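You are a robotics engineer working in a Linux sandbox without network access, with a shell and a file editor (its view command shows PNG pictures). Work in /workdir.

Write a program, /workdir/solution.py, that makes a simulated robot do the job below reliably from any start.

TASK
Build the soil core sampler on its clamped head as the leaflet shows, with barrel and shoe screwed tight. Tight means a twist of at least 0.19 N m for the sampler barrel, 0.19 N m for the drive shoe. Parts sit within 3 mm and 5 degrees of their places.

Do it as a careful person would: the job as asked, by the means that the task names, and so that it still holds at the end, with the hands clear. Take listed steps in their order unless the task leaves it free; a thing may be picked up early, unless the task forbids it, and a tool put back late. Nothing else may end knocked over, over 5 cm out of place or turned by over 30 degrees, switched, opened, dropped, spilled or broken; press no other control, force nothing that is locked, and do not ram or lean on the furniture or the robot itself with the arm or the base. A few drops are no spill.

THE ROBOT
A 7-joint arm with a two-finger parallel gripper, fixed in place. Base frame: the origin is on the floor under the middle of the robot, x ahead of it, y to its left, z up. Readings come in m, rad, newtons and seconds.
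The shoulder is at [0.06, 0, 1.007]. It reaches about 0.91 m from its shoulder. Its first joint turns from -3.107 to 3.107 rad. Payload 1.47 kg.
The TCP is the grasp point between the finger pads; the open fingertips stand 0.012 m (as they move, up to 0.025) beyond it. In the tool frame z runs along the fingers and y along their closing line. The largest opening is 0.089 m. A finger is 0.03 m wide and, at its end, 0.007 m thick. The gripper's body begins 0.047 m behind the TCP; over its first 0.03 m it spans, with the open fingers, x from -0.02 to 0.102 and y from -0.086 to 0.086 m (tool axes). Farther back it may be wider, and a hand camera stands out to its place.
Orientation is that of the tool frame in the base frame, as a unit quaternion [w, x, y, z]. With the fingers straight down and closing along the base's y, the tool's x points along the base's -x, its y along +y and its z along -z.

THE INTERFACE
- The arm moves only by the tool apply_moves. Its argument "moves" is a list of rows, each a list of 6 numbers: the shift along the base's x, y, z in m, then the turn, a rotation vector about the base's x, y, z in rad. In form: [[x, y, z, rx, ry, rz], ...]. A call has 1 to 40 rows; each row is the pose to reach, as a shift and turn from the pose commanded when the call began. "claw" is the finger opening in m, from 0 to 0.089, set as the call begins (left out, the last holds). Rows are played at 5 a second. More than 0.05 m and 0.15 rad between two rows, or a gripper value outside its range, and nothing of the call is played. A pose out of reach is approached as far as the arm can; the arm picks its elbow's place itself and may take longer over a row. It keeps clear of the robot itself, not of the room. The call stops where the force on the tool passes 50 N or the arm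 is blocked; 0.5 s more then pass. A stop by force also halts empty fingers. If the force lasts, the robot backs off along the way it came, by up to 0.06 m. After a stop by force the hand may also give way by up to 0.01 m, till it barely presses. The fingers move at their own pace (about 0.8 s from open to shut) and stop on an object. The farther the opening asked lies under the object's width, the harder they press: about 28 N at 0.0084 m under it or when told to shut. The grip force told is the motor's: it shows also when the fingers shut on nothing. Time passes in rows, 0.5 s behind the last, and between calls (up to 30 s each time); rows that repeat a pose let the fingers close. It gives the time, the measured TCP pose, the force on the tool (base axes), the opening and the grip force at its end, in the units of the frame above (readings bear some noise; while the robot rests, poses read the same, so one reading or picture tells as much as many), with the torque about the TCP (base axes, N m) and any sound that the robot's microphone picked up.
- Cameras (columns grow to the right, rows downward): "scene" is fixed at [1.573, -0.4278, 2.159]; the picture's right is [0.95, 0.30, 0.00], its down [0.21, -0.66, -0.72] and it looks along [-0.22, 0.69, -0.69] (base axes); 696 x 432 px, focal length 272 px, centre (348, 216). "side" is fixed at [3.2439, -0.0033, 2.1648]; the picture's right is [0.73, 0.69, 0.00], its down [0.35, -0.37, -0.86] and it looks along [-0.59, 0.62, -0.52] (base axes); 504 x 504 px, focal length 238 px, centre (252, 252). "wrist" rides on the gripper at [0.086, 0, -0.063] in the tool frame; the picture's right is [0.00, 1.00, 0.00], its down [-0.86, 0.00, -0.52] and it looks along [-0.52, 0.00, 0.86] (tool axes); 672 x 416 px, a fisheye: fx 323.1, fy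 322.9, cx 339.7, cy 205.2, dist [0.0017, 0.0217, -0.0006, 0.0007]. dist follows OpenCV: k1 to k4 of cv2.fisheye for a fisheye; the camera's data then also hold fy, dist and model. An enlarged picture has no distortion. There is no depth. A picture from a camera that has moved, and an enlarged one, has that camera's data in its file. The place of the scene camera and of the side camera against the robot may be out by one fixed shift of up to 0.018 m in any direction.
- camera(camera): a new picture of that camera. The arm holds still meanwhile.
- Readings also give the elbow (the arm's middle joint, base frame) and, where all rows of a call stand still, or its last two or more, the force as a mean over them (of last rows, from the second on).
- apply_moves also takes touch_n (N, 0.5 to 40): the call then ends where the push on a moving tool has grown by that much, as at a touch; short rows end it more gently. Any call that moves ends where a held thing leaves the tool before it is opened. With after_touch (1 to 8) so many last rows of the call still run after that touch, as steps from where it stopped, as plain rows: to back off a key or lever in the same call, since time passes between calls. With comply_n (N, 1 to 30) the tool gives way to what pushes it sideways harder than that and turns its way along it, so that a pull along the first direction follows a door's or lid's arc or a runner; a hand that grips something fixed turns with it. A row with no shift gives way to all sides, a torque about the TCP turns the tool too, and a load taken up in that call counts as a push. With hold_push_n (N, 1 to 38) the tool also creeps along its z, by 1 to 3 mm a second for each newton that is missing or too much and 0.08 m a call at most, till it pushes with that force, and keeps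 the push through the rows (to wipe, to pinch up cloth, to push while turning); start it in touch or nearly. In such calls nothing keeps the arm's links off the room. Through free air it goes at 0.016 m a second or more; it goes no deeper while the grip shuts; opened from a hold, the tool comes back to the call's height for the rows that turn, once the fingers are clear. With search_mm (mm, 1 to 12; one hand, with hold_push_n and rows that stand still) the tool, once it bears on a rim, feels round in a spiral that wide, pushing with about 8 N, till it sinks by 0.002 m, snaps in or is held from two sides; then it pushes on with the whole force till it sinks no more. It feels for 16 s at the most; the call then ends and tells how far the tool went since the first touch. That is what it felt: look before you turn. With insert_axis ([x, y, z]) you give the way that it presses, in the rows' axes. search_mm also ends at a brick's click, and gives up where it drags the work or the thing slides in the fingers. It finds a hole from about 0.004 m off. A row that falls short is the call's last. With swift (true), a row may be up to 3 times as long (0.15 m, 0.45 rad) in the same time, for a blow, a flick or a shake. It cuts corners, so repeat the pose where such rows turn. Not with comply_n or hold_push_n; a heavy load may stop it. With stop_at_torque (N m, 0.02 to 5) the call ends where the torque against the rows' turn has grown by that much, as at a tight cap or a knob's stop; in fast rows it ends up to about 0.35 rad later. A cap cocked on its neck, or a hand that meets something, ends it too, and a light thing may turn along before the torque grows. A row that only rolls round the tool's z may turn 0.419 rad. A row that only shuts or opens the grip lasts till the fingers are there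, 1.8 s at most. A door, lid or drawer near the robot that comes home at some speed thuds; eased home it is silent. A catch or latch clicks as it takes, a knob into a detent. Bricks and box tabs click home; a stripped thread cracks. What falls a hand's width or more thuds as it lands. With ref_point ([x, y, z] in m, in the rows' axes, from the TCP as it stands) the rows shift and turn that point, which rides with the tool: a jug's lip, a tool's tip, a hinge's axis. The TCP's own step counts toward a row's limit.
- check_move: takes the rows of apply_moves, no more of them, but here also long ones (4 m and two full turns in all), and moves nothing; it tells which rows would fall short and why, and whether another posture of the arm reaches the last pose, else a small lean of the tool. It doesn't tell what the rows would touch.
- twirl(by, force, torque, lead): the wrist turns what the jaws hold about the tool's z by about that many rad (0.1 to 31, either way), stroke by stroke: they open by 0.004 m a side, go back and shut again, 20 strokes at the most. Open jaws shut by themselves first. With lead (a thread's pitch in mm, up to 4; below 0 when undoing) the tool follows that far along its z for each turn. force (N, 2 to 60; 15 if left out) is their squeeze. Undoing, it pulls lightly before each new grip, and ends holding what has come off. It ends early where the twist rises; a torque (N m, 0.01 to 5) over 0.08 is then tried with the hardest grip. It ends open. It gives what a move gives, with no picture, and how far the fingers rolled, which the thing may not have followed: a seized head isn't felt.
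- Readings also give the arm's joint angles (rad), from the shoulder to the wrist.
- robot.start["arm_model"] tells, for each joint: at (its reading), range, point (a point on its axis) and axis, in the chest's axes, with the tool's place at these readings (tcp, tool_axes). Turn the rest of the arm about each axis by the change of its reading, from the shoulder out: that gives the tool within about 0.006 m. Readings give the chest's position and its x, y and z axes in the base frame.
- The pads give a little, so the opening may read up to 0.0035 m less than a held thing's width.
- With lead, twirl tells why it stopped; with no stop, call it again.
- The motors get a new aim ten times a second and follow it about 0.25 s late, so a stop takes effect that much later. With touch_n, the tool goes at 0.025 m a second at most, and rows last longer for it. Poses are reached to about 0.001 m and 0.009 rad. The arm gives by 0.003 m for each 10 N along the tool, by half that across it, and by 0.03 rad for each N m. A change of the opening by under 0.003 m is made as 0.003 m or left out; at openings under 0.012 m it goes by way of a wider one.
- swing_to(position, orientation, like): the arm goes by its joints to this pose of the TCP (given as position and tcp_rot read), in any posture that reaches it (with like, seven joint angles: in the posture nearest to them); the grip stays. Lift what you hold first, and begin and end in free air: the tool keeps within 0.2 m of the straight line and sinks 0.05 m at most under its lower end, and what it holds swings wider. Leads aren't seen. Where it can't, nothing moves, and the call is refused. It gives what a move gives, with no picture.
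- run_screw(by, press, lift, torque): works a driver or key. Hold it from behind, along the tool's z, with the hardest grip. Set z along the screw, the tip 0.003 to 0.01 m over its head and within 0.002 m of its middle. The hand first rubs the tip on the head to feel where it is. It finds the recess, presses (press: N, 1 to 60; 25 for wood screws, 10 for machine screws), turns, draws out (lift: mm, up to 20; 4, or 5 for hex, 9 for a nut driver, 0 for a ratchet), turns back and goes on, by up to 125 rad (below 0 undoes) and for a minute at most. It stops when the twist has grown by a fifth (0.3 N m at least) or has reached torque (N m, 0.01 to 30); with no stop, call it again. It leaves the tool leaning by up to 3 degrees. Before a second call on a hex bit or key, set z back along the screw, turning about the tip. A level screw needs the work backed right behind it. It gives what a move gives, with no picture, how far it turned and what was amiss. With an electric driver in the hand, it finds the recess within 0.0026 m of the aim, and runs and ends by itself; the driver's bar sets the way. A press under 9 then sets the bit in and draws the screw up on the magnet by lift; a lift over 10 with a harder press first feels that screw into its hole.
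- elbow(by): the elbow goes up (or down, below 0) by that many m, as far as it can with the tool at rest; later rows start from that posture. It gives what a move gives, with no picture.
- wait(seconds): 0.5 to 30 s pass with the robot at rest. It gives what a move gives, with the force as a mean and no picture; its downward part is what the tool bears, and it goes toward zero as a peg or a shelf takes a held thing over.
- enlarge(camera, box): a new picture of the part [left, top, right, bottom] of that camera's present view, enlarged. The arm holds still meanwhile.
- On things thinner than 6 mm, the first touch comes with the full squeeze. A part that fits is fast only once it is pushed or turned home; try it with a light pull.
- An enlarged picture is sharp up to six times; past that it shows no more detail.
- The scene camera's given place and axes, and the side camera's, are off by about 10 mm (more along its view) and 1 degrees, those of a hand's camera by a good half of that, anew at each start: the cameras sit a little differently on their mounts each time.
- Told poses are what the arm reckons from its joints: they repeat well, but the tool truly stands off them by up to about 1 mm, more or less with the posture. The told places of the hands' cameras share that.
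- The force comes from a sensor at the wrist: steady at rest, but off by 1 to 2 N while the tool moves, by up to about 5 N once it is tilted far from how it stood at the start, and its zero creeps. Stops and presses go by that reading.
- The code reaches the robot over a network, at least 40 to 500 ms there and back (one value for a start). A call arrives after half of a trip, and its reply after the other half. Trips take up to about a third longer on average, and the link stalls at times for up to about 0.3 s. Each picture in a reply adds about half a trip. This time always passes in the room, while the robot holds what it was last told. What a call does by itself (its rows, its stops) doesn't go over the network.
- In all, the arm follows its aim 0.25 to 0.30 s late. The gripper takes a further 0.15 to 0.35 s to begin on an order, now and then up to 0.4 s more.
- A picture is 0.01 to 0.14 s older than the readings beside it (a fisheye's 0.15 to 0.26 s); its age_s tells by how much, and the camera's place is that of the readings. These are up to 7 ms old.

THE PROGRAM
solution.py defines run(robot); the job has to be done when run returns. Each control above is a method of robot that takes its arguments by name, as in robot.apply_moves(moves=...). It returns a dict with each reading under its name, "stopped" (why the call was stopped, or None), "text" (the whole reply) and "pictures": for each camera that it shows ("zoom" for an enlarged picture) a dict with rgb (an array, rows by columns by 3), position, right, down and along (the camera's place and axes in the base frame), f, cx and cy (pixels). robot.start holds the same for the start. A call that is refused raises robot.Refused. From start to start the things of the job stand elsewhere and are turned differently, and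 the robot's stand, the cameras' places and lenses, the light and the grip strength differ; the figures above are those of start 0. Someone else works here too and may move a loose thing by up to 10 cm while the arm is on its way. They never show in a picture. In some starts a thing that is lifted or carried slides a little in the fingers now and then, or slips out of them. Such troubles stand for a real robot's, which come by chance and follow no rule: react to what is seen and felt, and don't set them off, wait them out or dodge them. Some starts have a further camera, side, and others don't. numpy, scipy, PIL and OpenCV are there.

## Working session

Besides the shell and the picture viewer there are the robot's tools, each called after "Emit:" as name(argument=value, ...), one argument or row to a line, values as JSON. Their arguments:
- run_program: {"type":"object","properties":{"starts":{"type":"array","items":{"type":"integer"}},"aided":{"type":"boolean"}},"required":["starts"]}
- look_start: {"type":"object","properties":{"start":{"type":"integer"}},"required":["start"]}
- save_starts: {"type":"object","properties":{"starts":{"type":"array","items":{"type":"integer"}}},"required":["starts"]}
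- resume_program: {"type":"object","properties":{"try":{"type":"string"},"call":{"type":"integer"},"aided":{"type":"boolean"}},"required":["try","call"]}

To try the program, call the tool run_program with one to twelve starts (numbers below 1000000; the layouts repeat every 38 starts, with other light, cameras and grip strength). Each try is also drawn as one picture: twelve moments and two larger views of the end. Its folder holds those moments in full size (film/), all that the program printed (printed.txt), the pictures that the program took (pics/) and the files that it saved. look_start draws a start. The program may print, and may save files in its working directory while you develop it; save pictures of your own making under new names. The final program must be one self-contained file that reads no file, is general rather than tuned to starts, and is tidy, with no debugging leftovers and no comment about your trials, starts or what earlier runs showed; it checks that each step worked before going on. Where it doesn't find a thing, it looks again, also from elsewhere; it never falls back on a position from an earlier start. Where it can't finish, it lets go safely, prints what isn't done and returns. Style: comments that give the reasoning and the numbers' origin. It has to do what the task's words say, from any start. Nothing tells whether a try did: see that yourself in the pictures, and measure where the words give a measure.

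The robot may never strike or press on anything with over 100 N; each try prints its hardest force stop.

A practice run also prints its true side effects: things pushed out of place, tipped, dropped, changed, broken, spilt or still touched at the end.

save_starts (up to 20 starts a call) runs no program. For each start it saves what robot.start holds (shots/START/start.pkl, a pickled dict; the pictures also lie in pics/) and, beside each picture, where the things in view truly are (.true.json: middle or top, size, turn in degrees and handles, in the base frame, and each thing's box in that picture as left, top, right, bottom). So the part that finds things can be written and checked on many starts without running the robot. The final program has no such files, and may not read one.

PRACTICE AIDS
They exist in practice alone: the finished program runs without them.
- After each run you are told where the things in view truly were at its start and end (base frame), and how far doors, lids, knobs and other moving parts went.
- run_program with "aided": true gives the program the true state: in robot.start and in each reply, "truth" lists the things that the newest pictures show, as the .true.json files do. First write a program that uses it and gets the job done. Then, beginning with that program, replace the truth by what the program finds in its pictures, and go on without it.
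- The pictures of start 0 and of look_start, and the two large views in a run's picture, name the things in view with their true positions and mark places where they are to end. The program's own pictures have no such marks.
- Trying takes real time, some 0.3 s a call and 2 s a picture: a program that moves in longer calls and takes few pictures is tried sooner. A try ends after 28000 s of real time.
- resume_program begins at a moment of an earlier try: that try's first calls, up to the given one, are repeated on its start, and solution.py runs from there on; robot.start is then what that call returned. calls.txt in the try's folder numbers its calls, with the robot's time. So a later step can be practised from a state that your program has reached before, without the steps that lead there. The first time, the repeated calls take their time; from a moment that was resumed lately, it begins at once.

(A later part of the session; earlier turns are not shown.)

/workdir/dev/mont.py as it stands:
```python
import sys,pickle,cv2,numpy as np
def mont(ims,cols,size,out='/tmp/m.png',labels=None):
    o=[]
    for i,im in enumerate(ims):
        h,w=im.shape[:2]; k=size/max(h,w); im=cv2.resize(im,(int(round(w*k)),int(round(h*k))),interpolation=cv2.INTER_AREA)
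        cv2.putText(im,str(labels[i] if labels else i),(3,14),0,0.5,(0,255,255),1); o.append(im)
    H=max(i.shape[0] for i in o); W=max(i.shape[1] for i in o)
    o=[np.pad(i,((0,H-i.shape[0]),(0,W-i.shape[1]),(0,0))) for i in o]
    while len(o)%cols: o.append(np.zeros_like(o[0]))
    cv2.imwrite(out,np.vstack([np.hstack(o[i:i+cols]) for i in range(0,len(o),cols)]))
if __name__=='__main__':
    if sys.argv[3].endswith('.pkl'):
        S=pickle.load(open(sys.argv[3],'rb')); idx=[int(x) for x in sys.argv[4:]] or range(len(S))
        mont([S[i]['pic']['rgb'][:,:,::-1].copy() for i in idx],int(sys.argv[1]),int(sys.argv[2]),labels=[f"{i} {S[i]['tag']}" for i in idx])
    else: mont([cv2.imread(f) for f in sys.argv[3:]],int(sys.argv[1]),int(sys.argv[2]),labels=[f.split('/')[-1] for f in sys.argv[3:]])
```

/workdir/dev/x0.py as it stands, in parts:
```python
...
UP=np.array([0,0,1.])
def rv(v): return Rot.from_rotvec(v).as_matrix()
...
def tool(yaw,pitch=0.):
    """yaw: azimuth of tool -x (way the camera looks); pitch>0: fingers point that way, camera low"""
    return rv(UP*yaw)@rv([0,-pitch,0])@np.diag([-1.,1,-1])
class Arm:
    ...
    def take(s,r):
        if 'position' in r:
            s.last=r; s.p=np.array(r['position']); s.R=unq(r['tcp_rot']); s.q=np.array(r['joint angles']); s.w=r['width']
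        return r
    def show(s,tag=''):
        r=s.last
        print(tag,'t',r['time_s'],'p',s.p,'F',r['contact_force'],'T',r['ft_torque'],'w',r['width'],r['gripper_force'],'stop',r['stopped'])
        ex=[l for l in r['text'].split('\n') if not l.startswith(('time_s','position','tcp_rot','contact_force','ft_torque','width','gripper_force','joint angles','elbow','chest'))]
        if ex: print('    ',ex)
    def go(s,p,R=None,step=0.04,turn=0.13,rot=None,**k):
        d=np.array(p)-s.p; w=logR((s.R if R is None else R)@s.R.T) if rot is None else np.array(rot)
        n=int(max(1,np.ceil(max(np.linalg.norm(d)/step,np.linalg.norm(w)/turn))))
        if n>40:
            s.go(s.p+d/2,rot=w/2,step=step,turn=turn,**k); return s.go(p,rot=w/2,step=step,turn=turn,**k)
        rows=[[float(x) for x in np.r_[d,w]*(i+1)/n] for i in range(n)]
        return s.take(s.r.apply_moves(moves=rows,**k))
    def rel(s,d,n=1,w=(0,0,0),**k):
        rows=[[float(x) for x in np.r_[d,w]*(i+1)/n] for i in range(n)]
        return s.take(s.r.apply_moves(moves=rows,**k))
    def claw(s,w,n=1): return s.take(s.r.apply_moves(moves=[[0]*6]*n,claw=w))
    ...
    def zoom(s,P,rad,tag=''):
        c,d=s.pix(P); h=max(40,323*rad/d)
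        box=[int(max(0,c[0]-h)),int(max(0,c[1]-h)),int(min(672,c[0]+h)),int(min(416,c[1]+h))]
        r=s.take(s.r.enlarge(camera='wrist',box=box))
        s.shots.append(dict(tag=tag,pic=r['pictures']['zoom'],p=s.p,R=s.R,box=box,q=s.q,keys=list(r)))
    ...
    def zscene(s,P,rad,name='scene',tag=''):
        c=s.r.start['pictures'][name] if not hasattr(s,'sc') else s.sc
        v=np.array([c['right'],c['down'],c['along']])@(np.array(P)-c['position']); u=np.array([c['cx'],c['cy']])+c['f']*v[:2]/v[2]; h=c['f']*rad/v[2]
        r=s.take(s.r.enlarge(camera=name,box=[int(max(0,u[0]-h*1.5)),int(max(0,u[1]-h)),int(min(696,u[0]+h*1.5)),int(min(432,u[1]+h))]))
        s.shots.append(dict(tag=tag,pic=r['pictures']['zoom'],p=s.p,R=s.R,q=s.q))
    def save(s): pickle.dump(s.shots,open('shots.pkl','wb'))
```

View /tmp/m.png

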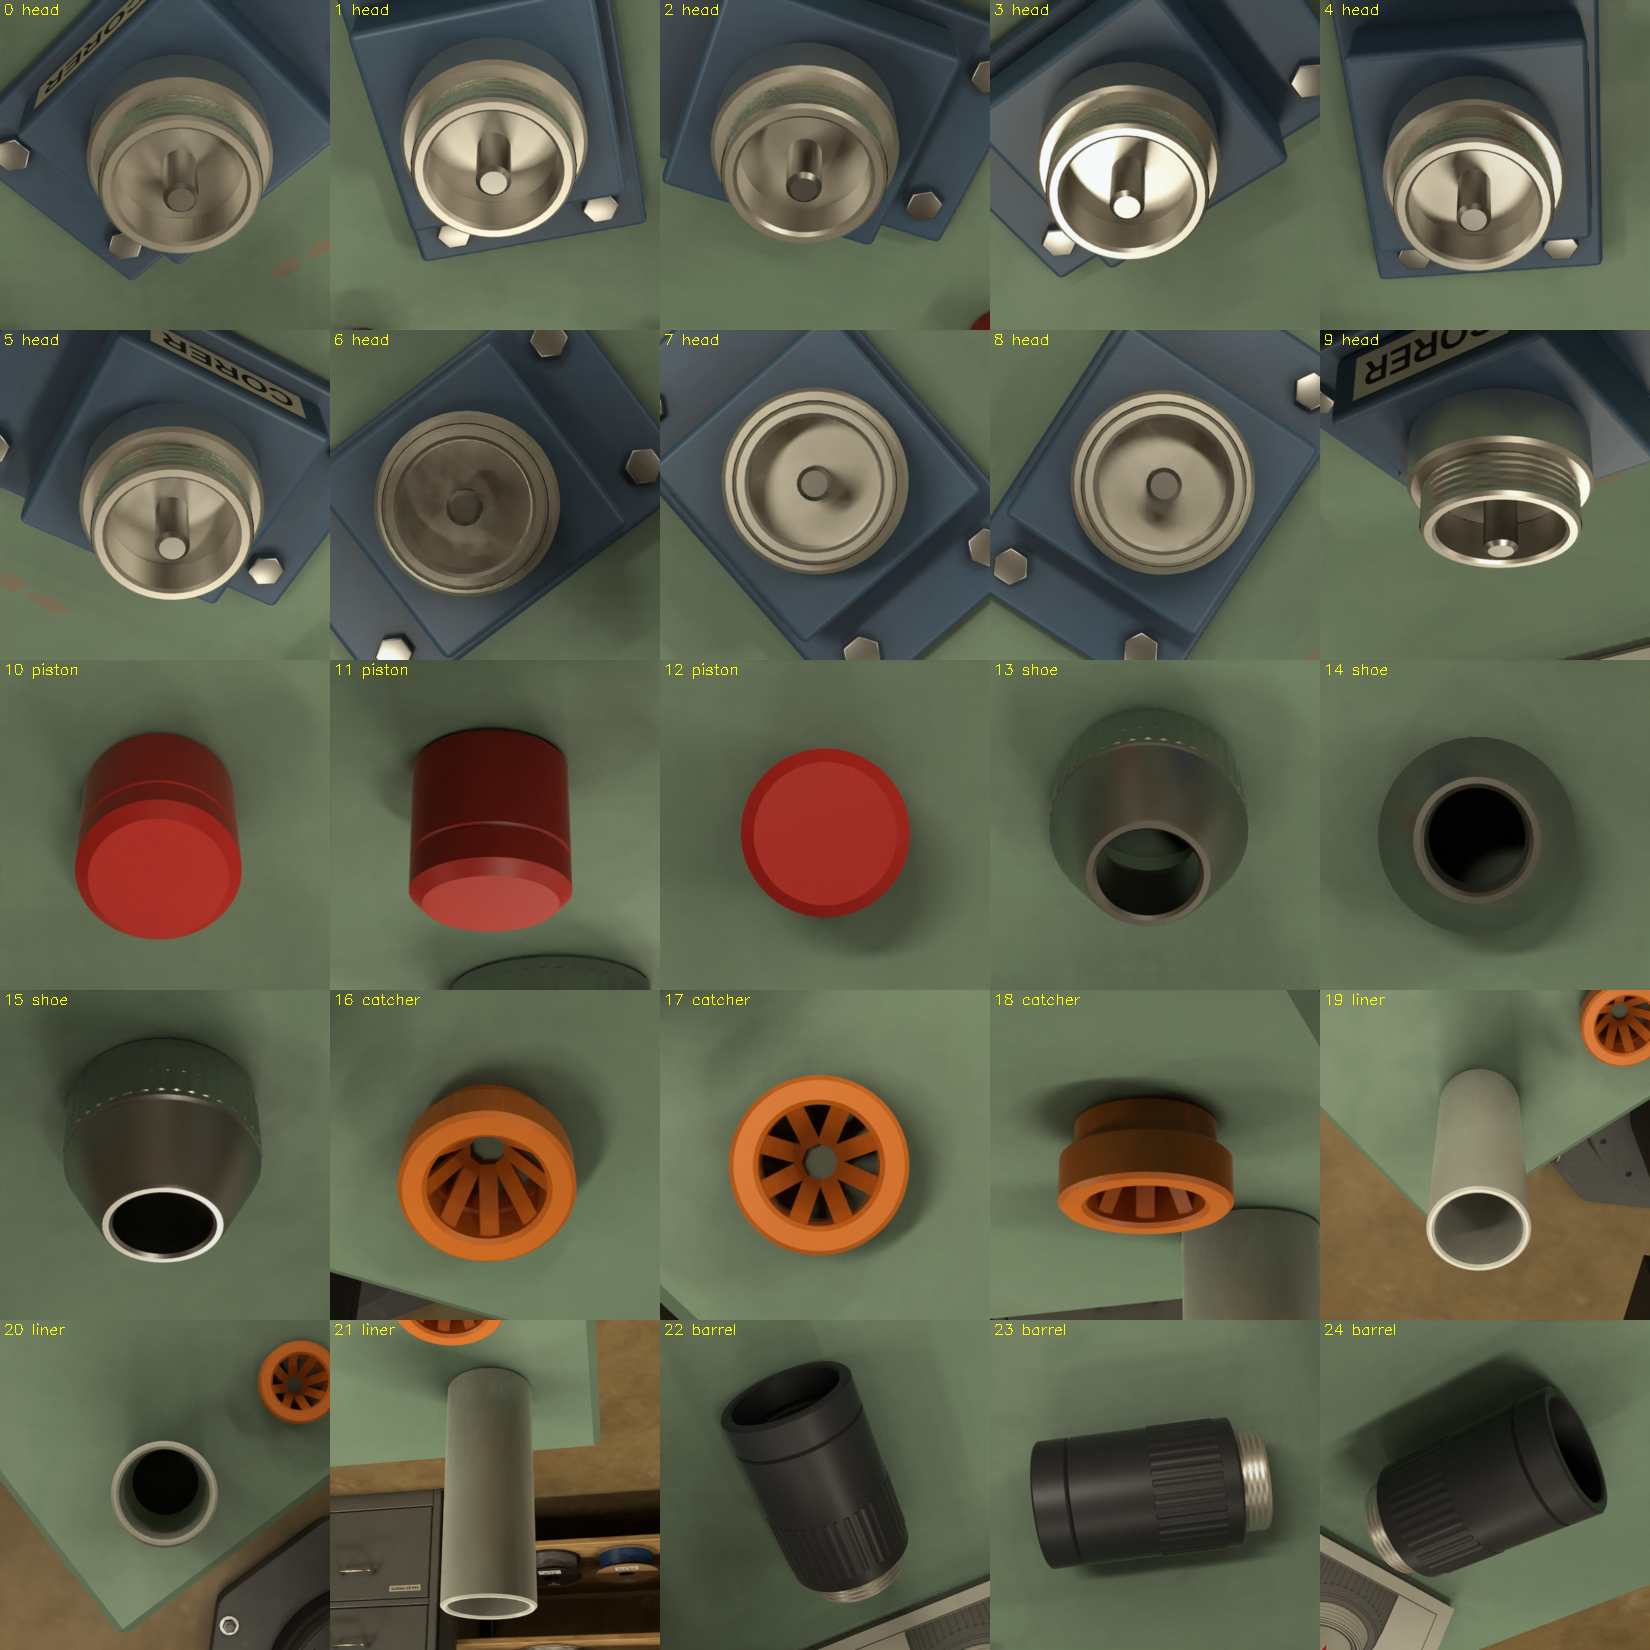

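```bash
cd /workdir; cat > dev/meas.py <<'E'
import pickle,sys,numpy as np,cv2
from scipy.ndimage import map_coordinates as mc
from scipy.optimize import least_squares,minimize
sys.path.insert(0,'dev')
from x0 import *
from mont import mont
class V:
    def __init__(s,sh):
        p=sh['pic']; s.rgb=p['rgb']; s.C=np.array(p['position']); s.A=Rot.from_matrix(np.array([p['right'],p['down'],p['along']]).T).as_matrix(); s.f=p['f']; s.c=np.array([p['cx'],p['cy']]); s.tag=sh['tag']; s.p=sh['p']; s.R=sh['R']
        s.g={}
    def grad(s,sig):
        if sig not in s.g:
            im=cv2.GaussianBlur(np.sqrt(s.rgb.astype(np.float32)/255),(0,0),sig)
            gx=cv2.Sobel(im,cv2.CV_32F,1,0)/8; gy=cv2.Sobel(im,cv2.CV_32F,0,1)/8
            s.g[sig]=np.stack([(gx*gx).sum(2),(gx*gy).sum(2),(gy*gy).sum(2)])
        return s.g[sig]
    def cam(s,cal): return s.C+s.A@cal[:3],s.A@rv(cal[3:6])
    def proj(s,P,cal):
        C,A=s.cam(cal); v=(P-C)@A; return s.c+s.f*v[...,:2]/v[...,2:]
    def back(s,u,cal):
        C,A=s.cam(cal); d=np.r_[(np.array(u)-s.c)/s.f,1]; return C,A@d
T=np.linspace(0,2*np.pi,120,endpoint=False); CS=np.c_[np.cos(T),np.sin(T),0*T]
def circ(xy,r,z): return np.r_[xy,z]+r*CS
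def cscore(v,P,cal,sig):
    u=v.proj(P,cal); t=np.roll(u,-1,0)-np.roll(u,1,0); n=np.c_[t[:,1],-t[:,0]]; n/=np.linalg.norm(n,axis=1)[:,None]
    G=v.grad(sig); g=[mc(G[i],[u[:,1],u[:,0]],order=1) for i in range(3)]
    return np.sqrt(np.maximum(g[0]*n[:,0]**2+2*g[1]*n[:,0]*n[:,1]+g[2]*n[:,1]**2,0))
E
cat > /tmp/c1.py <<'E'
import sys; sys.path.insert(0,'dev')
from meas import *
S=[V(s) for s in pickle.load(open('runs/005_start8/shots.pkl','rb'))]
# pin top centres read off the montage (330 px tiles)
pin=np.array([(180,200),(494-330,183),(804-660,188),(1127-990,207),(1473-1320,219),(172,548-330),(464-330,507-330),(814-660,483-330),(1164-990,487-330),(1501-1320,550-330)])*672/330
f=lambda x:np.r_[np.concatenate([S[i].proj(x[6:9],x[:6])-pin[i] for i in range(10)]),x[:6]*20]
r=least_squares(f,np.r_[np.zeros(6),0.486,0.261,0.79]); print(r.x,r.fun[:20].round(1))
np.save('/tmp/cal0.npy',r.x)
cal=r.x[:6]; xy=r.x[6:8]
rs=np.arange(0.002,0.026,0.0001); zs=np.arange(0.76,0.805,0.0001)
acc=np.zeros((len(zs),len(rs)))
for i in range(10):
    v=S[i]; o=v.proj(r.x[6:9],cal)-pin[i]; v.c=v.c-o
    for a,z in enumerate(zs[::1]):
        P=np.r_[xy,z]+rs[:,None,None]*CS[None,::2]
        u=v.proj(P,cal); t=np.roll(u,-1,1)-np.roll(u,1,1); n=np.stack([t[...,1],-t[...,0]],-1); n/=np.linalg.norm(n,axis=-1)[...,None]
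        G=v.grad(1.0); g=[cv2.remap(G[k],u[...,0].astype('f4'),u[...,1].astype('f4'),1) for k in range(3)]
        acc[a]+=(np.maximum(g[0]*n[...,0]**2+2*g[1]*n[...,0]*n[...,1]+g[2]*n[...,1]**2,0)**0.25).mean(1)
im=((acc-acc.min())/(acc.max()-acc.min())*255).astype('u1')[::-1]
cv2.imwrite('/tmp/m.png',cv2.applyColorMap(cv2.resize(im,None,fx=2,fy=2),cv2.COLORMAP_TURBO))
from scipy.ndimage import maximum_filter
pk=np.argwhere((acc==maximum_filter(acc,7)))
for a,b in sorted(pk,key=lambda k:-acc[k[0],k[1]])[:14]: print(round(rs[b],4),round(zs[a],4),acc[a,b].round(3))
import glob
M=[]
for i in range(38):
    s=pickle.load(open(f'shots/{i}/start.pkl','rb')); w=s['pictures']['wrist']; R=np.array(s['arm_model']['tool_axes']).T
    M.append(np.r_[R.T@(w['position']-s['position']),R.T@w['along'],R.T@w['right']])
print(np.mean(M,0),np.std(M,0))
E
python3 /tmp/c1.py
```

```text
[ 0.0083  0.0055 -0.1307  0.0185 -0.0182  0.0224  0.4838  0.2678  0.8085] [-0.8 -6.   0.4  1.1 -0.7  2.7  0.1  1.   0.5  2.7 -4.2 -0.4  0.3 -2.3  0.7 -0.1  2.2  1.9  1.6 -0.7]
0.0254 0.7996 1.8
0.0259 0.8016 1.789
0.007 0.805 1.693
0.0069 0.7823 1.523
0.0069 0.7899 1.522
0.007 0.7852 1.456
0.0069 0.7882 1.425
0.0057 0.7796 1.407
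0.0057 0.805 1.386
0.0059 0.7613 1.304
0.0059 0.7617 1.299
0.007 0.8003 1.292
0.024 0.7961 1.292
0.0054 0.7886 1.285
[ 0.0862  0.     -0.0627 -0.517   0.0003  0.856   0.0004  1.     -0.0002] [0.0006 0.0006 0.0003 0.0008 0.0008 0.0005 0.0007 0.     0.0009]
```

View /tmp/m.png

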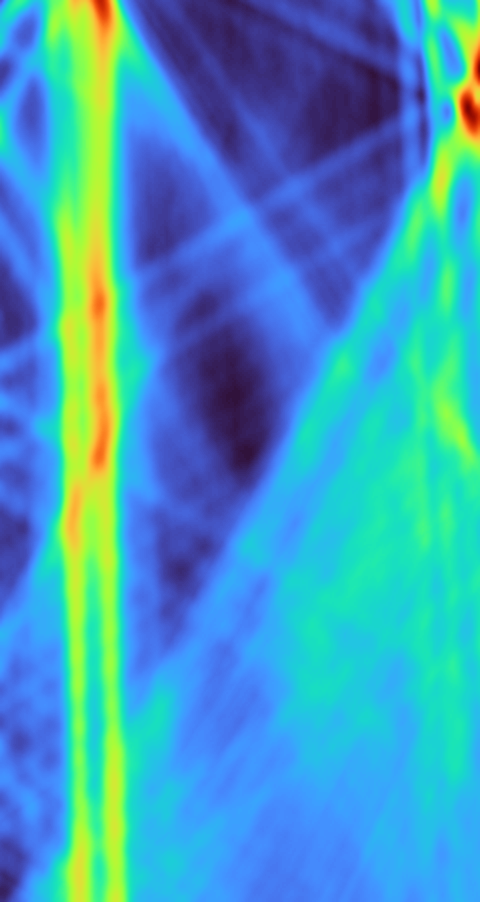

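```bash
cd /workdir; sed -i 's/x\[:6\]\*20\]/x[:6]*[600,600,6000,300,300,300]]/; s/^import glob/sys.exit()/' /tmp/c1.py; sed -i 's/\[:14\]/[:16]/' /tmp/c1.py; python3 /tmp/c1.py
```

```text
[ 0.0025  0.0013 -0.      0.0086 -0.006   0.0066  0.4847  0.2648  0.7994] [ 0.3 -8.  -4.5  0.9 -0.7  3.3 -0.9  1.1  0.9 -0.  -3.7  0.1  0.9 -2.1  1.4 -0.8  7.4  4.2 -1.   1.5]
0.0031 0.7996 2.71
0.0167 0.7949 2.559
0.0186 0.7949 2.47
0.0041 0.7985 2.227
0.0195 0.7939 2.181
0.0159 0.7941 1.991
0.02 0.7897 1.772
0.0201 0.7878 1.766
0.0199 0.7906 1.755
0.0194 0.7967 1.746
0.02 0.7886 1.699
0.0043 0.7878 1.669
0.0233 0.7819 1.646
0.0043 0.7831 1.632
0.0224 0.7832 1.611
0.004 0.8012 1.592
```

View /tmp/m.png

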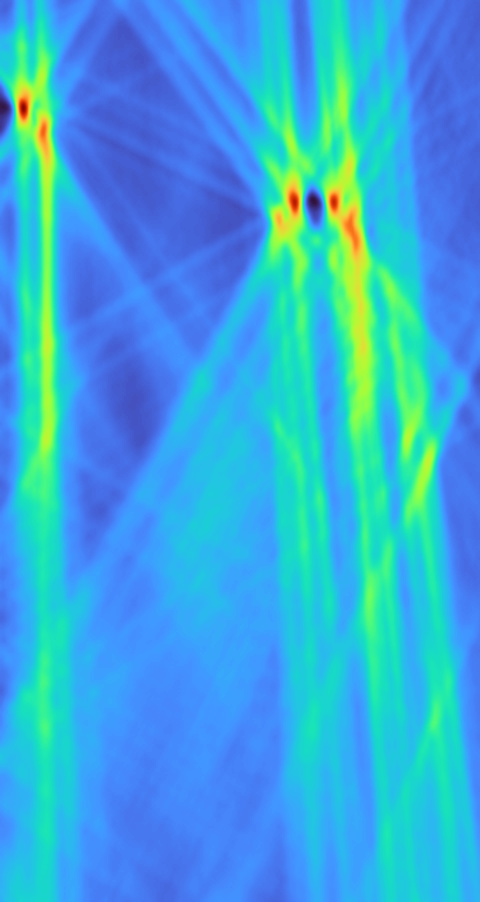

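```bash
cd /workdir; cat >> dev/x0.py <<'E'
def tip(w): return -0.030+np.sqrt(0.055**2-(w/2-0.009)**2)
def fine(a,p,R):
    a.go(p,R); a.go(p,R)
def over(a,xy,yaw,hi=0.93):
    cur=np.arctan2(-a.R[1,0],-a.R[0,0]); u=lambda y:(y-0.45)%(2*np.pi)+0.45-2*np.pi
    a.go([a.p[0],a.p[1],max(hi,a.p[2])],tool(cur))
    a.go([xy[0],xy[1],a.p[2]],rot=UP*(u(yaw)-u(cur)))
def truth(a,n):
    for t in a.last.get('truth',{}).get('things',[]) if isinstance(a.last.get('truth'),dict) else a.last.get('truth',[]):
        if n in t['name']: print('   TRUE',t['name'],t['centre'],t['yaw'],t['tilt'],t['foot_top_z'])
E
cat dev/x0.py > solution.py; cat >> solution.py <<'E'
def run(robot):
    a=Arm(robot); H=np.array([0.4847,0.2648]); R=tool(0)
    # fingertip reach against the table
    over(a,(0.42,0.15),0)
    for w in (0.088,0.06,0.047,0.03,0.012):
        a.claw(w); fine(a,[0.42,0.15,0.745+tip(w)],R); a.rel([0,0,-0.012],12,touch_n=2); a.show(f'table w={w} tip {a.p[2]-0.74:.4f} model {tip(w):.4f}'); a.rel([0,0,0.02])
    def put(name,xy,gz,wopen,zpre,depth):
        over(a,xy,0); a.claw(wopen); fine(a,[*xy,gz+0.03],R); fine(a,[*xy,gz],R); a.zoom(a.p-[0,0,0.025],0.035,name+' pre')
        a.claw(0,3); a.show(name+' grip'); a.rel([0,0,0.05],3); a.show('lift'); a.zoom(a.p-[0,0,0.025],0.035,name+' held'); truth(a,name)
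        over(a,H,0,0.94); fine(a,[*H,zpre],R); a.show('pre'); a.zoom(np.r_[H,0.8],0.04,name+' over'); truth(a,name); a.zscene(np.r_[H,0.83],0.08,tag='over')
        a.rel([0,0,-depth],int(depth/0.002),touch_n=4); a.show('down'); a.zoom(np.r_[H,0.8],0.04,name+' in'); truth(a,name)
        a.take(robot.apply_moves(moves=[[0]*6]*10,hold_push_n=12)); a.show('push'); a.zoom(np.r_[H,0.8],0.04,name+' pushed'); truth(a,name); a.zscene(np.r_[H,0.83],0.08,tag='pushed')
        a.claw(wopen,3); a.show('open'); a.rel([0,0,0.06],3); a.zoom(np.r_[H,0.81],0.04,name+' done'); truth(a,name)
    put('piston',(0.504,0.152),0.754+0.025,0.05,0.804+0.014+0.025,0.03)
    put('liner',(0.272,0.32),0.79+0.025,0.055,0.815+0.05+0.025,0.04)
    a.save()
E
```

```text
(no output)
```

Emit:
run_program(
  starts=[8],
  aided=true,
)

```text
start 8: the program ran to its end; ended at 81 s after 77 calls; force stops 0; side effects: none; picture: runs/006_start8/film.png
truly, at the start (base frame, m): ejector piston middle [0.504, 0.152, 0.752], turned -168.0 degrees; core liner middle [0.272, 0.32, 0.78], turned -10.0 degrees; core catcher middle [0.316, 0.276, 0.748], turned -112.0 degrees; sampler barrel middle [0.487, 0.419, 0.763], turned 40.0 degrees; drive shoe middle [0.603, 0.186, 0.759], turned -108.0 degrees; leaflet middle [0.709, 0.466, 0.873], turned -41.0 degrees
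truly, at the end (base frame, m): core liner middle [0.485, 0.265, 0.822], turned -9.0 degrees; core catcher middle [0.316, 0.276, 0.748], turned -112.0 degrees; sampler barrel middle [0.487, 0.419, 0.763], turned 40.0 degrees; drive shoe middle [0.603, 0.186, 0.759], turned -108.0 degrees; leaflet middle [0.709, 0.466, 0.873], turned -41.0 degrees; idler middle [0.728, 0.049, 0.751], turned -37.0 degrees
4]", "stopped in row 6: the force on the tool changed by as much as was asked; the commanded pose now lies on the row's line, as far along as the tool got"]
   TRUE ejector piston [0.485, 0.265, 0.808] -168.0 0 [0.796, 0.82]
push t 51.1 p [0.4845 0.2654 0.8214] F [-4.2, -1.4, 11.3] T [0.01, 0.15, -0.01] w 0.0244 20.2 stop None
     ['mean force: [-3.36, -0.74, 8.38]', "joints allow a turn about the tool's z of: [6.283, -0.524]"]
   TRUE ejector piston [0.485, 0.265, 0.794] -168.0 0 [0.782, 0.806]
open t 53.5 p [0.4844 0.2652 0.8214] F [0.2, 0.2, 0.1] T [-0.03, 0.02, 0.01] w 0.0496 0.1 stop None
     ['mean force: [-0.06, 0.21, 0.28]', "joints allow a turn about the tool's z of: [6.283, -0.524]"]
   TRUE ejector piston [0.485, 0.265, 0.794] -168.0 0 [0.782, 0.806]
liner grip t 64.2 p [0.2721 0.3199 0.8148] F [-0.1, -0.2, 0.2] T [0.0, -0.03, 0.01] w 0.03 19.8 stop None
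     ['mean force: [0.07, -0.1, 0.17]', "joints allow a turn about the tool's z of: [5.236, -0.873]"]
lift t 65.4 p [0.2716 0.3192 0.8651] F [0.3, 0.1, 0.1] T [-0.01, 0.02, 0.0] w 0.03 20.4 stop None
     ["joints allow a turn about the tool's z of: [5.585, -0.873]"]
   TRUE core liner [0.272, 0.319, 0.83] -10.0 0 [0.79, 0.87]
pre t 71.6 p [0.484  0.2652 0.89  ] F [-0.1, -0.2, 0.1] T [0.03, -0.02, -0.01] w 0.03 20.4 stop None
     ["joints allow a turn about the tool's z of: [5.76, -0.524]"]
   TRUE core liner [0.485, 0.265, 0.855] -9.0 0 [0.815, 0.895]
down t 75.1 p [0.4842 0.2654 0.8669] F [0.1, 0.1, -0.1] T [-0.01, 0.0, 0.01] w 0.03 19.3 stop stopped in row 14: the force on the tool changed by as much as was asked; the commanded pose now lies on the row's line, as far along as the tool got
     ["joints allow a turn about the tool's z of: [5.76, -0.524]", "stopped in row 14: the force on the tool changed by as much as was asked; the commanded pose now lies on the row's line, as far along as the tool got"]
   TRUE core liner [0.485, 0.265, 0.832] -9.0 0 [0.792, 0.872]
push t 77.8 p [0.4845 0.266  0.8569] F [-4.9, -2.6, 12.0] T [-0.16, 0.16, -0.02] w 0.03 19.6 stop None
     ['mean force: [-3.86, -2.12, 9.49]', "joints allow a turn about the tool's z of: [6.283, -0.524]"]
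   TRUE core liner [0.485, 0.265, 0.822] -9.0 0 [0.782, 0.862]
open t 80.1 p [0.4844 0.2658 0.8569] F [0.1, 0.2, 0.4] T [-0.03, 0.01, 0.0] w 0.0549 0.1 stop None
     ['mean force: [0.0, 0.18, 0.32]', "joints allow a turn about the tool's z of: [6.283, -0.524]"]
   TRUE core liner [0.485, 0.265, 0.822] -9.0 0 [0.782, 0.862]
```

```bash
cd /workdir; grep -v "joints allow" runs/006_start8/printed.txt | cut -c1-150 | head -16; python3 dev/mont.py 6 280 runs/006_start8/shots.pkl
```

```text
table w=0.088 tip 0.0125 model 0.0124 t 8.1 p [0.4211 0.1511 0.7525] F [-0.1, 0.0, 0.6] T [-0.04, 0.02, -0.01] w 0.0888 0.0 stop stopped in row 7: the
table w=0.06 tip 0.0216 model 0.0208 t 13.7 p [0.4204 0.1502 0.7616] F [-0.1, 0.1, 0.6] T [-0.02, -0.01, 0.01] w 0.0599 0.1 stop stopped in row 7: the
table w=0.047 tip 0.0237 model 0.0231 t 19.0 p [0.4212 0.1502 0.7637] F [0.2, 0.3, 1.2] T [-0.04, 0.02, -0.01] w 0.0468 0.1 stop stopped in row 6: the
table w=0.03 tip 0.0255 model 0.0247 t 24.5 p [0.4201 0.1498 0.7655] F [0.2, 0.2, 0.7] T [-0.01, 0.0, 0.01] w 0.03 0.1 stop stopped in row 7: the forc
table w=0.012 tip 0.0258 model 0.0249 t 30.0 p [0.4199 0.15   0.7658] F [-0.1, 0.0, 0.0] T [-0.01, -0.02, 0.01] w 0.012 0.1 stop stopped in row 6: the
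piston grip t 40.9 p [0.5039 0.152  0.7794] F [0.3, 0.2, -0.1] T [-0.03, 0.02, 0.0] w 0.0244 20.2 stop None
lift t 42.0 p [0.504  0.1523 0.8287] F [0.2, 0.2, -0.4] T [-0.03, 0.01, 0.01] w 0.0244 20.9 stop None
   TRUE ejector piston [0.504, 0.152, 0.802] -168.0 0 [0.79, 0.814]
pre t 46.5 p [0.4844 0.2647 0.8424] F [0.1, 0.2, -0.1] T [-0.03, 0.01, 0.0] w 0.0244 20.2 stop None
   TRUE ejector piston [0.485, 0.264, 0.815] -168.0 0 [0.803, 0.827]
down t 48.4 p [0.4845 0.2654 0.8355] F [-0.4, 0.5, -0.1] T [-0.03, 0.0, 0.01] w 0.0244 19.9 stop stopped in row 6: the force on the tool changed by as
   TRUE ejector piston [0.485, 0.265, 0.808] -168.0 0 [0.796, 0.82]
push t 51.1 p [0.4845 0.2654 0.8214] F [-4.2, -1.4, 11.3] T [0.01, 0.15, -0.01] w 0.0244 20.2 stop None
   TRUE ejector piston [0.485, 0.265, 0.794] -168.0 0 [0.782, 0.806]
open t 53.5 p [0.4844 0.2652 0.8214] F [0.2, 0.2, 0.1] T [-0.03, 0.02, 0.01] w 0.0496 0.1 stop None
   TRUE ejector piston [0.485, 0.265, 0.794] -168.0 0 [0.782, 0.806]
```

View /tmp/m.png

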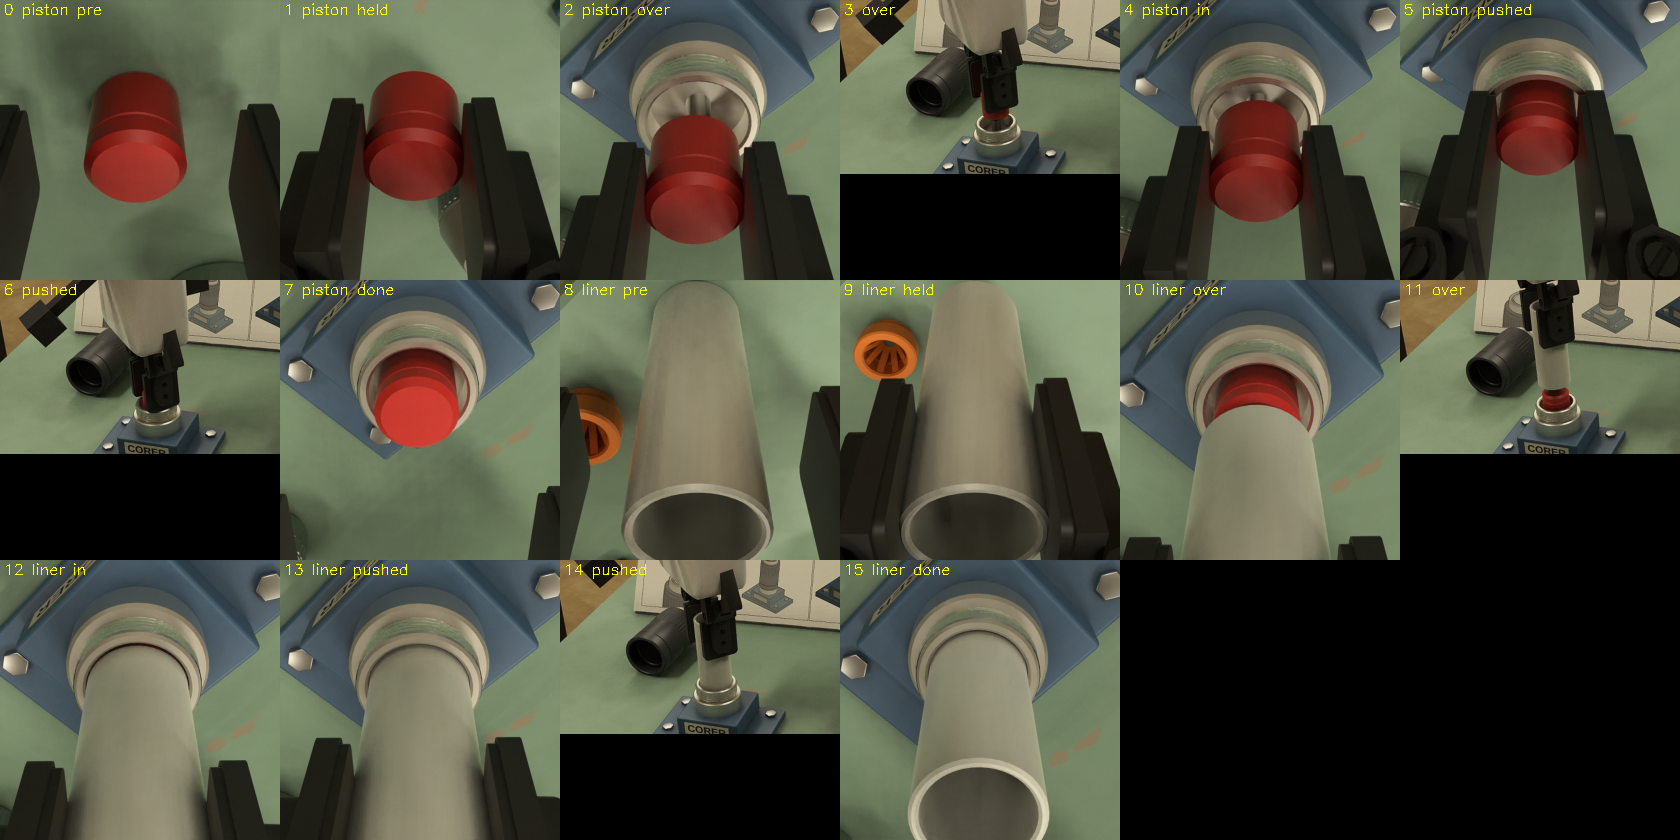

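```bash
cd /workdir
sed -i "s/'joint angles','elbow','chest'))/'joint angles','elbow','chest','joints allow','stopped in'))/; s/'stop',r\['stopped'\])/'stop',(r['stopped'] or '')[:70])/" dev/x0.py
cat dev/x0.py > solution.py; cat >> solution.py <<'E'
def run(robot):
    a=Arm(robot); H=np.array([0.4847,0.2648]); a.sc=dict(position=np.array([0.2348,-0.4757,1.2817]),right=[0.8545,-0.5194,0.],down=[-0.2635,-0.4335,-0.8618],along=[0.4476,0.7364,-0.5073],f=285.4,cx=348,cy=216)
    a.rel([0,0,0.04]); a.claw(0.075)
    over(a,(0.487,0.419),0.4); R=tool(0.62); fine(a,[0.487,0.419,0.83],R); fine(a,[0.487,0.419,0.772],R); a.claw(0,3); a.show('grip'); print(a.q)
    a.rel([0,0,0.06],3); a.rel([0,0,0],5); a.show('lift'); a.zoom(a.p-[0,0,0.01],0.06,'held'); truth(a,'barrel')
    F=np.array([0.39,0.17]); over(a,F,0.3); R=tool(0.3); fine(a,[*F,0.78],R); a.rel([0,0,-0.015],8,touch_n=3); a.show('set'); a.claw(0.075,2); a.rel([0,0,0.1],3)
    a.zoom(np.r_[F,0.763],0.06,'lying'); truth(a,'barrel')
    over(a,F,0.3-np.pi); R=tool(0.3-np.pi,0.52); G=np.r_[F,0.7635]-0.006*R[:,2]
    fine(a,G-0.07*R[:,2],R); a.zoom(np.r_[F,0.763],0.06,'pre'); fine(a,G,R); a.zscene(a.p+[0,0,0.06],0.14,tag='tilt pick'); a.claw(0,3); a.show('grip'); print(a.q)
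    a.zoom(a.p,0.06,'held'); truth(a,'barrel'); a.rel([0,0,0.17],5)
    R2=tool(0.3-np.pi,0.52-np.pi/2); a.go(a.p,R2); a.show('up'); print(a.q); a.zoom(a.p,0.06,'held up'); truth(a,'barrel')
    P=np.r_[H,0.862+0.008+0.04]-0.006*R2[:,2]; fine(a,P,R2); a.cam(tag='over'); a.zoom(a.p-[0,0,0.02],0.07,'over'); truth(a,'barrel'); a.zscene(a.p,0.16,tag='over'); print(a.q)
    a.rel([0,0,-0.09],36,touch_n=4); a.show('down'); a.zoom(a.p,0.06,'down'); truth(a,'barrel'); a.zscene(a.p,0.1,tag='down')
    a.take(robot.apply_moves(moves=[[0]*6]*10,hold_push_n=8,insert_axis=[0,0,-1])); a.show('push'); a.zoom(a.p,0.06,'pushed'); truth(a,'barrel'); a.zscene(a.p,0.1,tag='pushed')
    a.save()
E
```

```text
(no output)
```

Emit:
resume_program(
  try="006_start8",
  call=76,
  aided=true,
)

```text
start 8: the program ran to its end; ended at 136 s after 45 calls; force stops 0; side effects: corer liner is still touched; picture: runs/007_start8/film.png
truly, at the start (base frame, m): ejector piston middle [0.504, 0.152, 0.752], turned -168.0 degrees; core liner middle [0.272, 0.32, 0.78], turned -10.0 degrees; core catcher middle [0.316, 0.276, 0.748], turned -112.0 degrees; sampler barrel middle [0.487, 0.419, 0.763], turned 40.0 degrees; drive shoe middle [0.603, 0.186, 0.759], turned -108.0 degrees; leaflet middle [0.709, 0.466, 0.873], turned -41.0 degrees
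truly, at the end (base frame, m): core liner middle [0.485, 0.266, 0.822], turned -9.0 degrees; core catcher middle [0.316, 0.276, 0.748], turned -112.0 degrees; sampler barrel middle [0.565, 0.408, 0.763], turned -34.0 degrees; drive shoe middle [0.603, 0.186, 0.759], turned -108.0 degrees; leaflet middle [0.709, 0.466, 0.873], turned -41.0 degrees; idler middle [0.728, 0.049, 0.751], turned -37.0 degrees
grip t 91.9 p [0.4874 0.4192 0.7716] F [0.2, 0.2, 0.2] T [-0.04, 0.02, 0.0] w 0.0 14.5 stop 
     ['mean force: [0.12, 0.12, 0.15]']
[ 0.634  0.684  0.171  1.669 -0.154  0.805 -2.889]
lift t 94.6 p [0.4871 0.419  0.8318] F [0.1, 0.2, 0.2] T [-0.01, 0.0, 0.0] w 0.0 14.8 stop 
     ['mean force: [0.05, 0.03, 0.24]']
   TRUE sampler barrel [0.565, 0.408, 0.763] -34.0 90 [0.73, 0.796]
set t 105.6 p [0.3905 0.1702 0.7651] F [0.0, 0.0, 0.2] T [-0.01, -0.01, 0.01] w 0.0 14.3 stop 
   TRUE sampler barrel [0.565, 0.408, 0.763] -34.0 90 [0.73, 0.796]
grip t 121.7 p [0.3936 0.171  0.7692] F [0.0, 0.1, 0.1] T [-0.01, -0.01, 0.02] w 0.0 16.3 stop 
     ['mean force: [0.04, 0.08, 0.55]']
[-0.707  1.14   1.328  2.03  -0.862  1.524  0.82 ]
   TRUE sampler barrel [0.565, 0.408, 0.763] -34.0 90 [0.73, 0.796]
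up t 127.1 p [0.3932 0.1709 0.9391] F [0.0, 0.3, 0.1] T [-0.03, -0.01, -0.02] w 0.0 16.2 stop 
[-1.983  0.909  2.313  3.004 -2.194  0.63   1.824]
   TRUE sampler barrel [0.565, 0.408, 0.763] -34.0 90 [0.73, 0.796]
   TRUE sampler barrel [0.565, 0.408, 0.763] -34.0 90 [0.73, 0.796]
[-1.262  0.325  1.869  2.569 -2.349  0.616  2.321]
down t 133.5 p [0.4795 0.2638 0.8767] F [-0.1, 0.1, 1.4] T [-0.01, 0.0, 0.0] w 0.0 14.2 stop stopped in row 17: the force on the tool changed by as much as was ask
   TRUE sampler barrel [0.565, 0.408, 0.763] -34.0 90 [0.73, 0.796]
push t 136.3 p [0.4799 0.2642 0.8764] F [-1.0, 0.0, 5.9] T [-0.01, 0.02, -0.02] w 0.0 13.7 stop 
     ['mean force: [-1.68, -0.47, 7.27]']
   TRUE sampler barrel [0.565, 0.408, 0.763] -34.0 90 [0.73, 0.796]
```

```bash
cd /workdir; cat >> dev/x0.py <<'E'
def tpose(a,n):
    T=a.last['truth']; T=T['things'] if isinstance(T,dict) else T
    for t in T:
        if n in t['name']: return np.array(t['centre']),np.radians(t['yaw'])
E
cat dev/x0.py > solution.py; cat >> solution.py <<'E'
def run(robot):
    a=Arm(robot); H=np.array([0.4847,0.2648]); a.sc=dict(position=np.array([0.2348,-0.4757,1.2817]),right=[0.8545,-0.5194,0.],down=[-0.2635,-0.4335,-0.8618],along=[0.4476,0.7364,-0.5073],f=285.4,cx=348,cy=216)
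    a.rel([0,0,0.04]); a.claw(0.075)
    over(a,(0.487,0.419),0.4); a.cam(tag='a'); truth(a,'barrel'); R=tool(0.4); fine(a,[0.487,0.419,0.87],R); a.cam(tag='b'); truth(a,'barrel'); fine(a,[0.487,0.419,0.83],R); a.cam(tag='c'); truth(a,'barrel')
    c,y=tpose(a,'barrel'); R=tool(y); fine(a,[c[0],c[1],0.83],R); fine(a,[c[0],c[1],0.772],R); a.zscene(a.p+[0,0,0.06],0.14,tag='pick'); a.claw(0,3); a.show('grip'); print(a.q)
    a.rel([0,0,0.06],3); a.rel([0,0,0],5); a.show('lift'); a.zoom(a.p-[0,0,0.01],0.06,'held'); truth(a,'barrel')
    F=np.array([0.47,0.11]); over(a,F,0.0); R=tool(0.0); fine(a,[*F,0.78],R); a.rel([0,0,-0.015],8,touch_n=3); a.show('set'); a.claw(0.075,2); a.rel([0,0,0.1],3)
    a.zoom(np.r_[F,0.763],0.06,'lying'); truth(a,'barrel'); c,y=tpose(a,'barrel'); F=c[:2]
    over(a,F,y-np.pi); R=tool(y-np.pi,0.52); G=np.r_[F,0.7635]-0.006*R[:,2]
    fine(a,G-0.07*R[:,2],R); a.zoom(np.r_[F,0.763],0.06,'pre'); fine(a,G,R); a.zscene(a.p+[0,0,0.06],0.14,tag='tilt pick'); a.claw(0,3); a.show('grip'); print(a.q)
    a.zoom(a.p,0.06,'held'); truth(a,'barrel'); a.rel([0,0,0.17],5)
    R2=tool(y-np.pi,0.52-np.pi/2); a.go(a.p,R2); a.show('up'); print(a.q); a.zoom(a.p,0.06,'held up'); truth(a,'barrel')
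    P=np.r_[H,0.862+0.008+0.04]-0.006*R2[:,2]; fine(a,P,R2); a.cam(tag='over'); a.zoom(a.p-[0,0,0.02],0.07,'over'); truth(a,'barrel'); a.zscene(a.p,0.16,tag='over'); print(a.q)
    a.rel([0,0,-0.09],36,touch_n=4); a.show('down'); a.zoom(a.p,0.06,'down'); truth(a,'barrel'); a.zscene(a.p,0.1,tag='down')
    a.take(robot.apply_moves(moves=[[0]*6]*10,hold_push_n=8,insert_axis=[0,0,-1])); a.show('push'); a.zoom(a.p,0.06,'pushed'); truth(a,'barrel'); a.zscene(a.p,0.1,tag='pushed')
    a.save()
E
```

```text
(no output)
```

Emit:
resume_program(
  try="006_start8",
  call=76,
  aided=true,
)

```text
start 8: the program ran to its end; ended at 140 s after 52 calls; force stops 0; side effects: corer barrel on the floor; corer liner is still touched; picture: runs/008_start8/film.png
truly, at the start (base frame, m): ejector piston middle [0.504, 0.152, 0.752], turned -168.0 degrees; core liner middle [0.272, 0.32, 0.78], turned -10.0 degrees; core catcher middle [0.316, 0.276, 0.748], turned -112.0 degrees; sampler barrel middle [0.487, 0.419, 0.763], turned 40.0 degrees; drive shoe middle [0.603, 0.186, 0.759], turned -108.0 degrees; leaflet middle [0.709, 0.466, 0.873], turned -41.0 degrees
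truly, at the end (base frame, m): core liner middle [0.486, 0.265, 0.822], turned -9.0 degrees; core catcher middle [0.316, 0.276, 0.748], turned -112.0 degrees; sampler barrel middle [1.15, 0.324, 0.024], turned -57.0 degrees; drive shoe middle [0.603, 0.186, 0.759], turned -108.0 degrees; leaflet middle [0.711, 0.467, 0.873], turned -42.0 degrees; idler middle [0.728, 0.049, 0.751], turned -37.0 degrees
   TRUE sampler barrel [0.487, 0.419, 0.763] 40.0 90 [0.74, 0.787]
   TRUE sampler barrel [0.487, 0.419, 0.763] 40.0 90 [0.74, 0.787]
   TRUE sampler barrel [0.561, 0.401, 0.764] -55.0 90 [0.74, 0.787]
grip t 96.9 p [0.5699 0.4097 0.7984] F [-7.5, -3.0, 17.6] T [0.06, -0.03, 0.03] w 0.07 19.5 stop 
     ['mean force: [-5.51, -3.31, 13.95]', 'stops so far: 1']
[ 0.744  0.773 -0.089  1.435  0.086  0.876 -1.557]
lift t 99.6 p [0.5688 0.4077 0.8466] F [-0.1, 0.4, -1.8] T [-0.06, -0.02, 0.0] w 0.07 19.0 stop 
     ['mean force: [-0.08, 0.25, -1.79]', 'stops so far: 1']
   TRUE sampler barrel [0.571, 0.408, 0.815] -115.0 99 [0.784, 0.847]
set t 108.4 p [0.4718 0.1114 0.7867] F [-3.5, -1.1, 10.1] T [0.09, 0.14, 0.01] w 0.0832 6.8 stop stopped in row 2: the force on the tool changed by as much as was aske
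     ['stops so far: 1']
   TRUE sampler barrel [0.455, 0.099, 0.763] 1.0 90 [0.73, 0.797]
grip t 124.6 p [0.4593 0.099  0.7693] F [0.6, -1.3, 4.6] T [-0.02, 0.0, 0.02] w 0.0 15.0 stop 
     ['mean force: [0.16, -1.11, 3.32]', 'stops so far: 1']
[0.194 0.508 0.003 1.95  0.094 1.196 0.122]
   TRUE sampler barrel [1.15, 0.324, 0.024] -57.0 90 [-0.007, 0.054]
up t 130.4 p [0.4586 0.0993 0.9383] F [0.2, 0.2, 0.2] T [-0.01, 0.01, -0.03] w 0.0 15.1 stop 
     ['stops so far: 1']
[ 0.588 -0.49  -0.367  2.808 -2.307  0.398  2.323]
   TRUE sampler barrel [1.15, 0.324, 0.024] -57.0 90 [-0.007, 0.054]
   TRUE sampler barrel [1.15, 0.324, 0.024] -57.0 90 [-0.007, 0.054]
[ 0.827 -0.045 -0.096  2.512 -1.911  0.653  2.391]
down t 137.0 p [0.4794 0.2645 0.8772] F [-0.3, 0.4, 1.3] T [-0.01, 0.03, -0.03] w 0.0 14.0 stop stopped in row 17: the force on the tool changed by as much as was ask
     ['stops so far: 1']
   TRUE sampler barrel [1.15, 0.324, 0.024] -57.0 90 [-0.007, 0.054]
push t 139.8 p [0.48   0.2655 0.8769] F [-1.4, -0.1, 7.3] T [-0.03, 0.0, -0.02] w 0.0 14.1 stop 
     ['mean force: [-1.54, 0.01, 7.29]', 'stops so far: 1']
   TRUE sampler barrel [1.15, 0.324, 0.024] -57.0 90 [-0.007, 0.054]
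```

```bash
cd /workdir; python3 - <<'E'
s=open('solution.py').read()
s=s.replace("    c,y=tpose(a,'barrel'); R=tool(y); fine(a,[c[0],c[1],0.83],R)","""    for i in range(5):
        a.take(robot.wait(seconds=0.5)); a.take(robot.camera(camera='wrist')); print(a.last['time_s']); truth(a,'barrel')
    c,y=tpose(a,'barrel'); R=tool(y); fine(a,[c[0],c[1],0.83],R)""")
s=s.replace("a.show('set'); a.claw(0.075,2)","a.show('set'); a.claw(0.075,3)")
open('solution.py','w').write(s)
E
```

```text
(no output)
```

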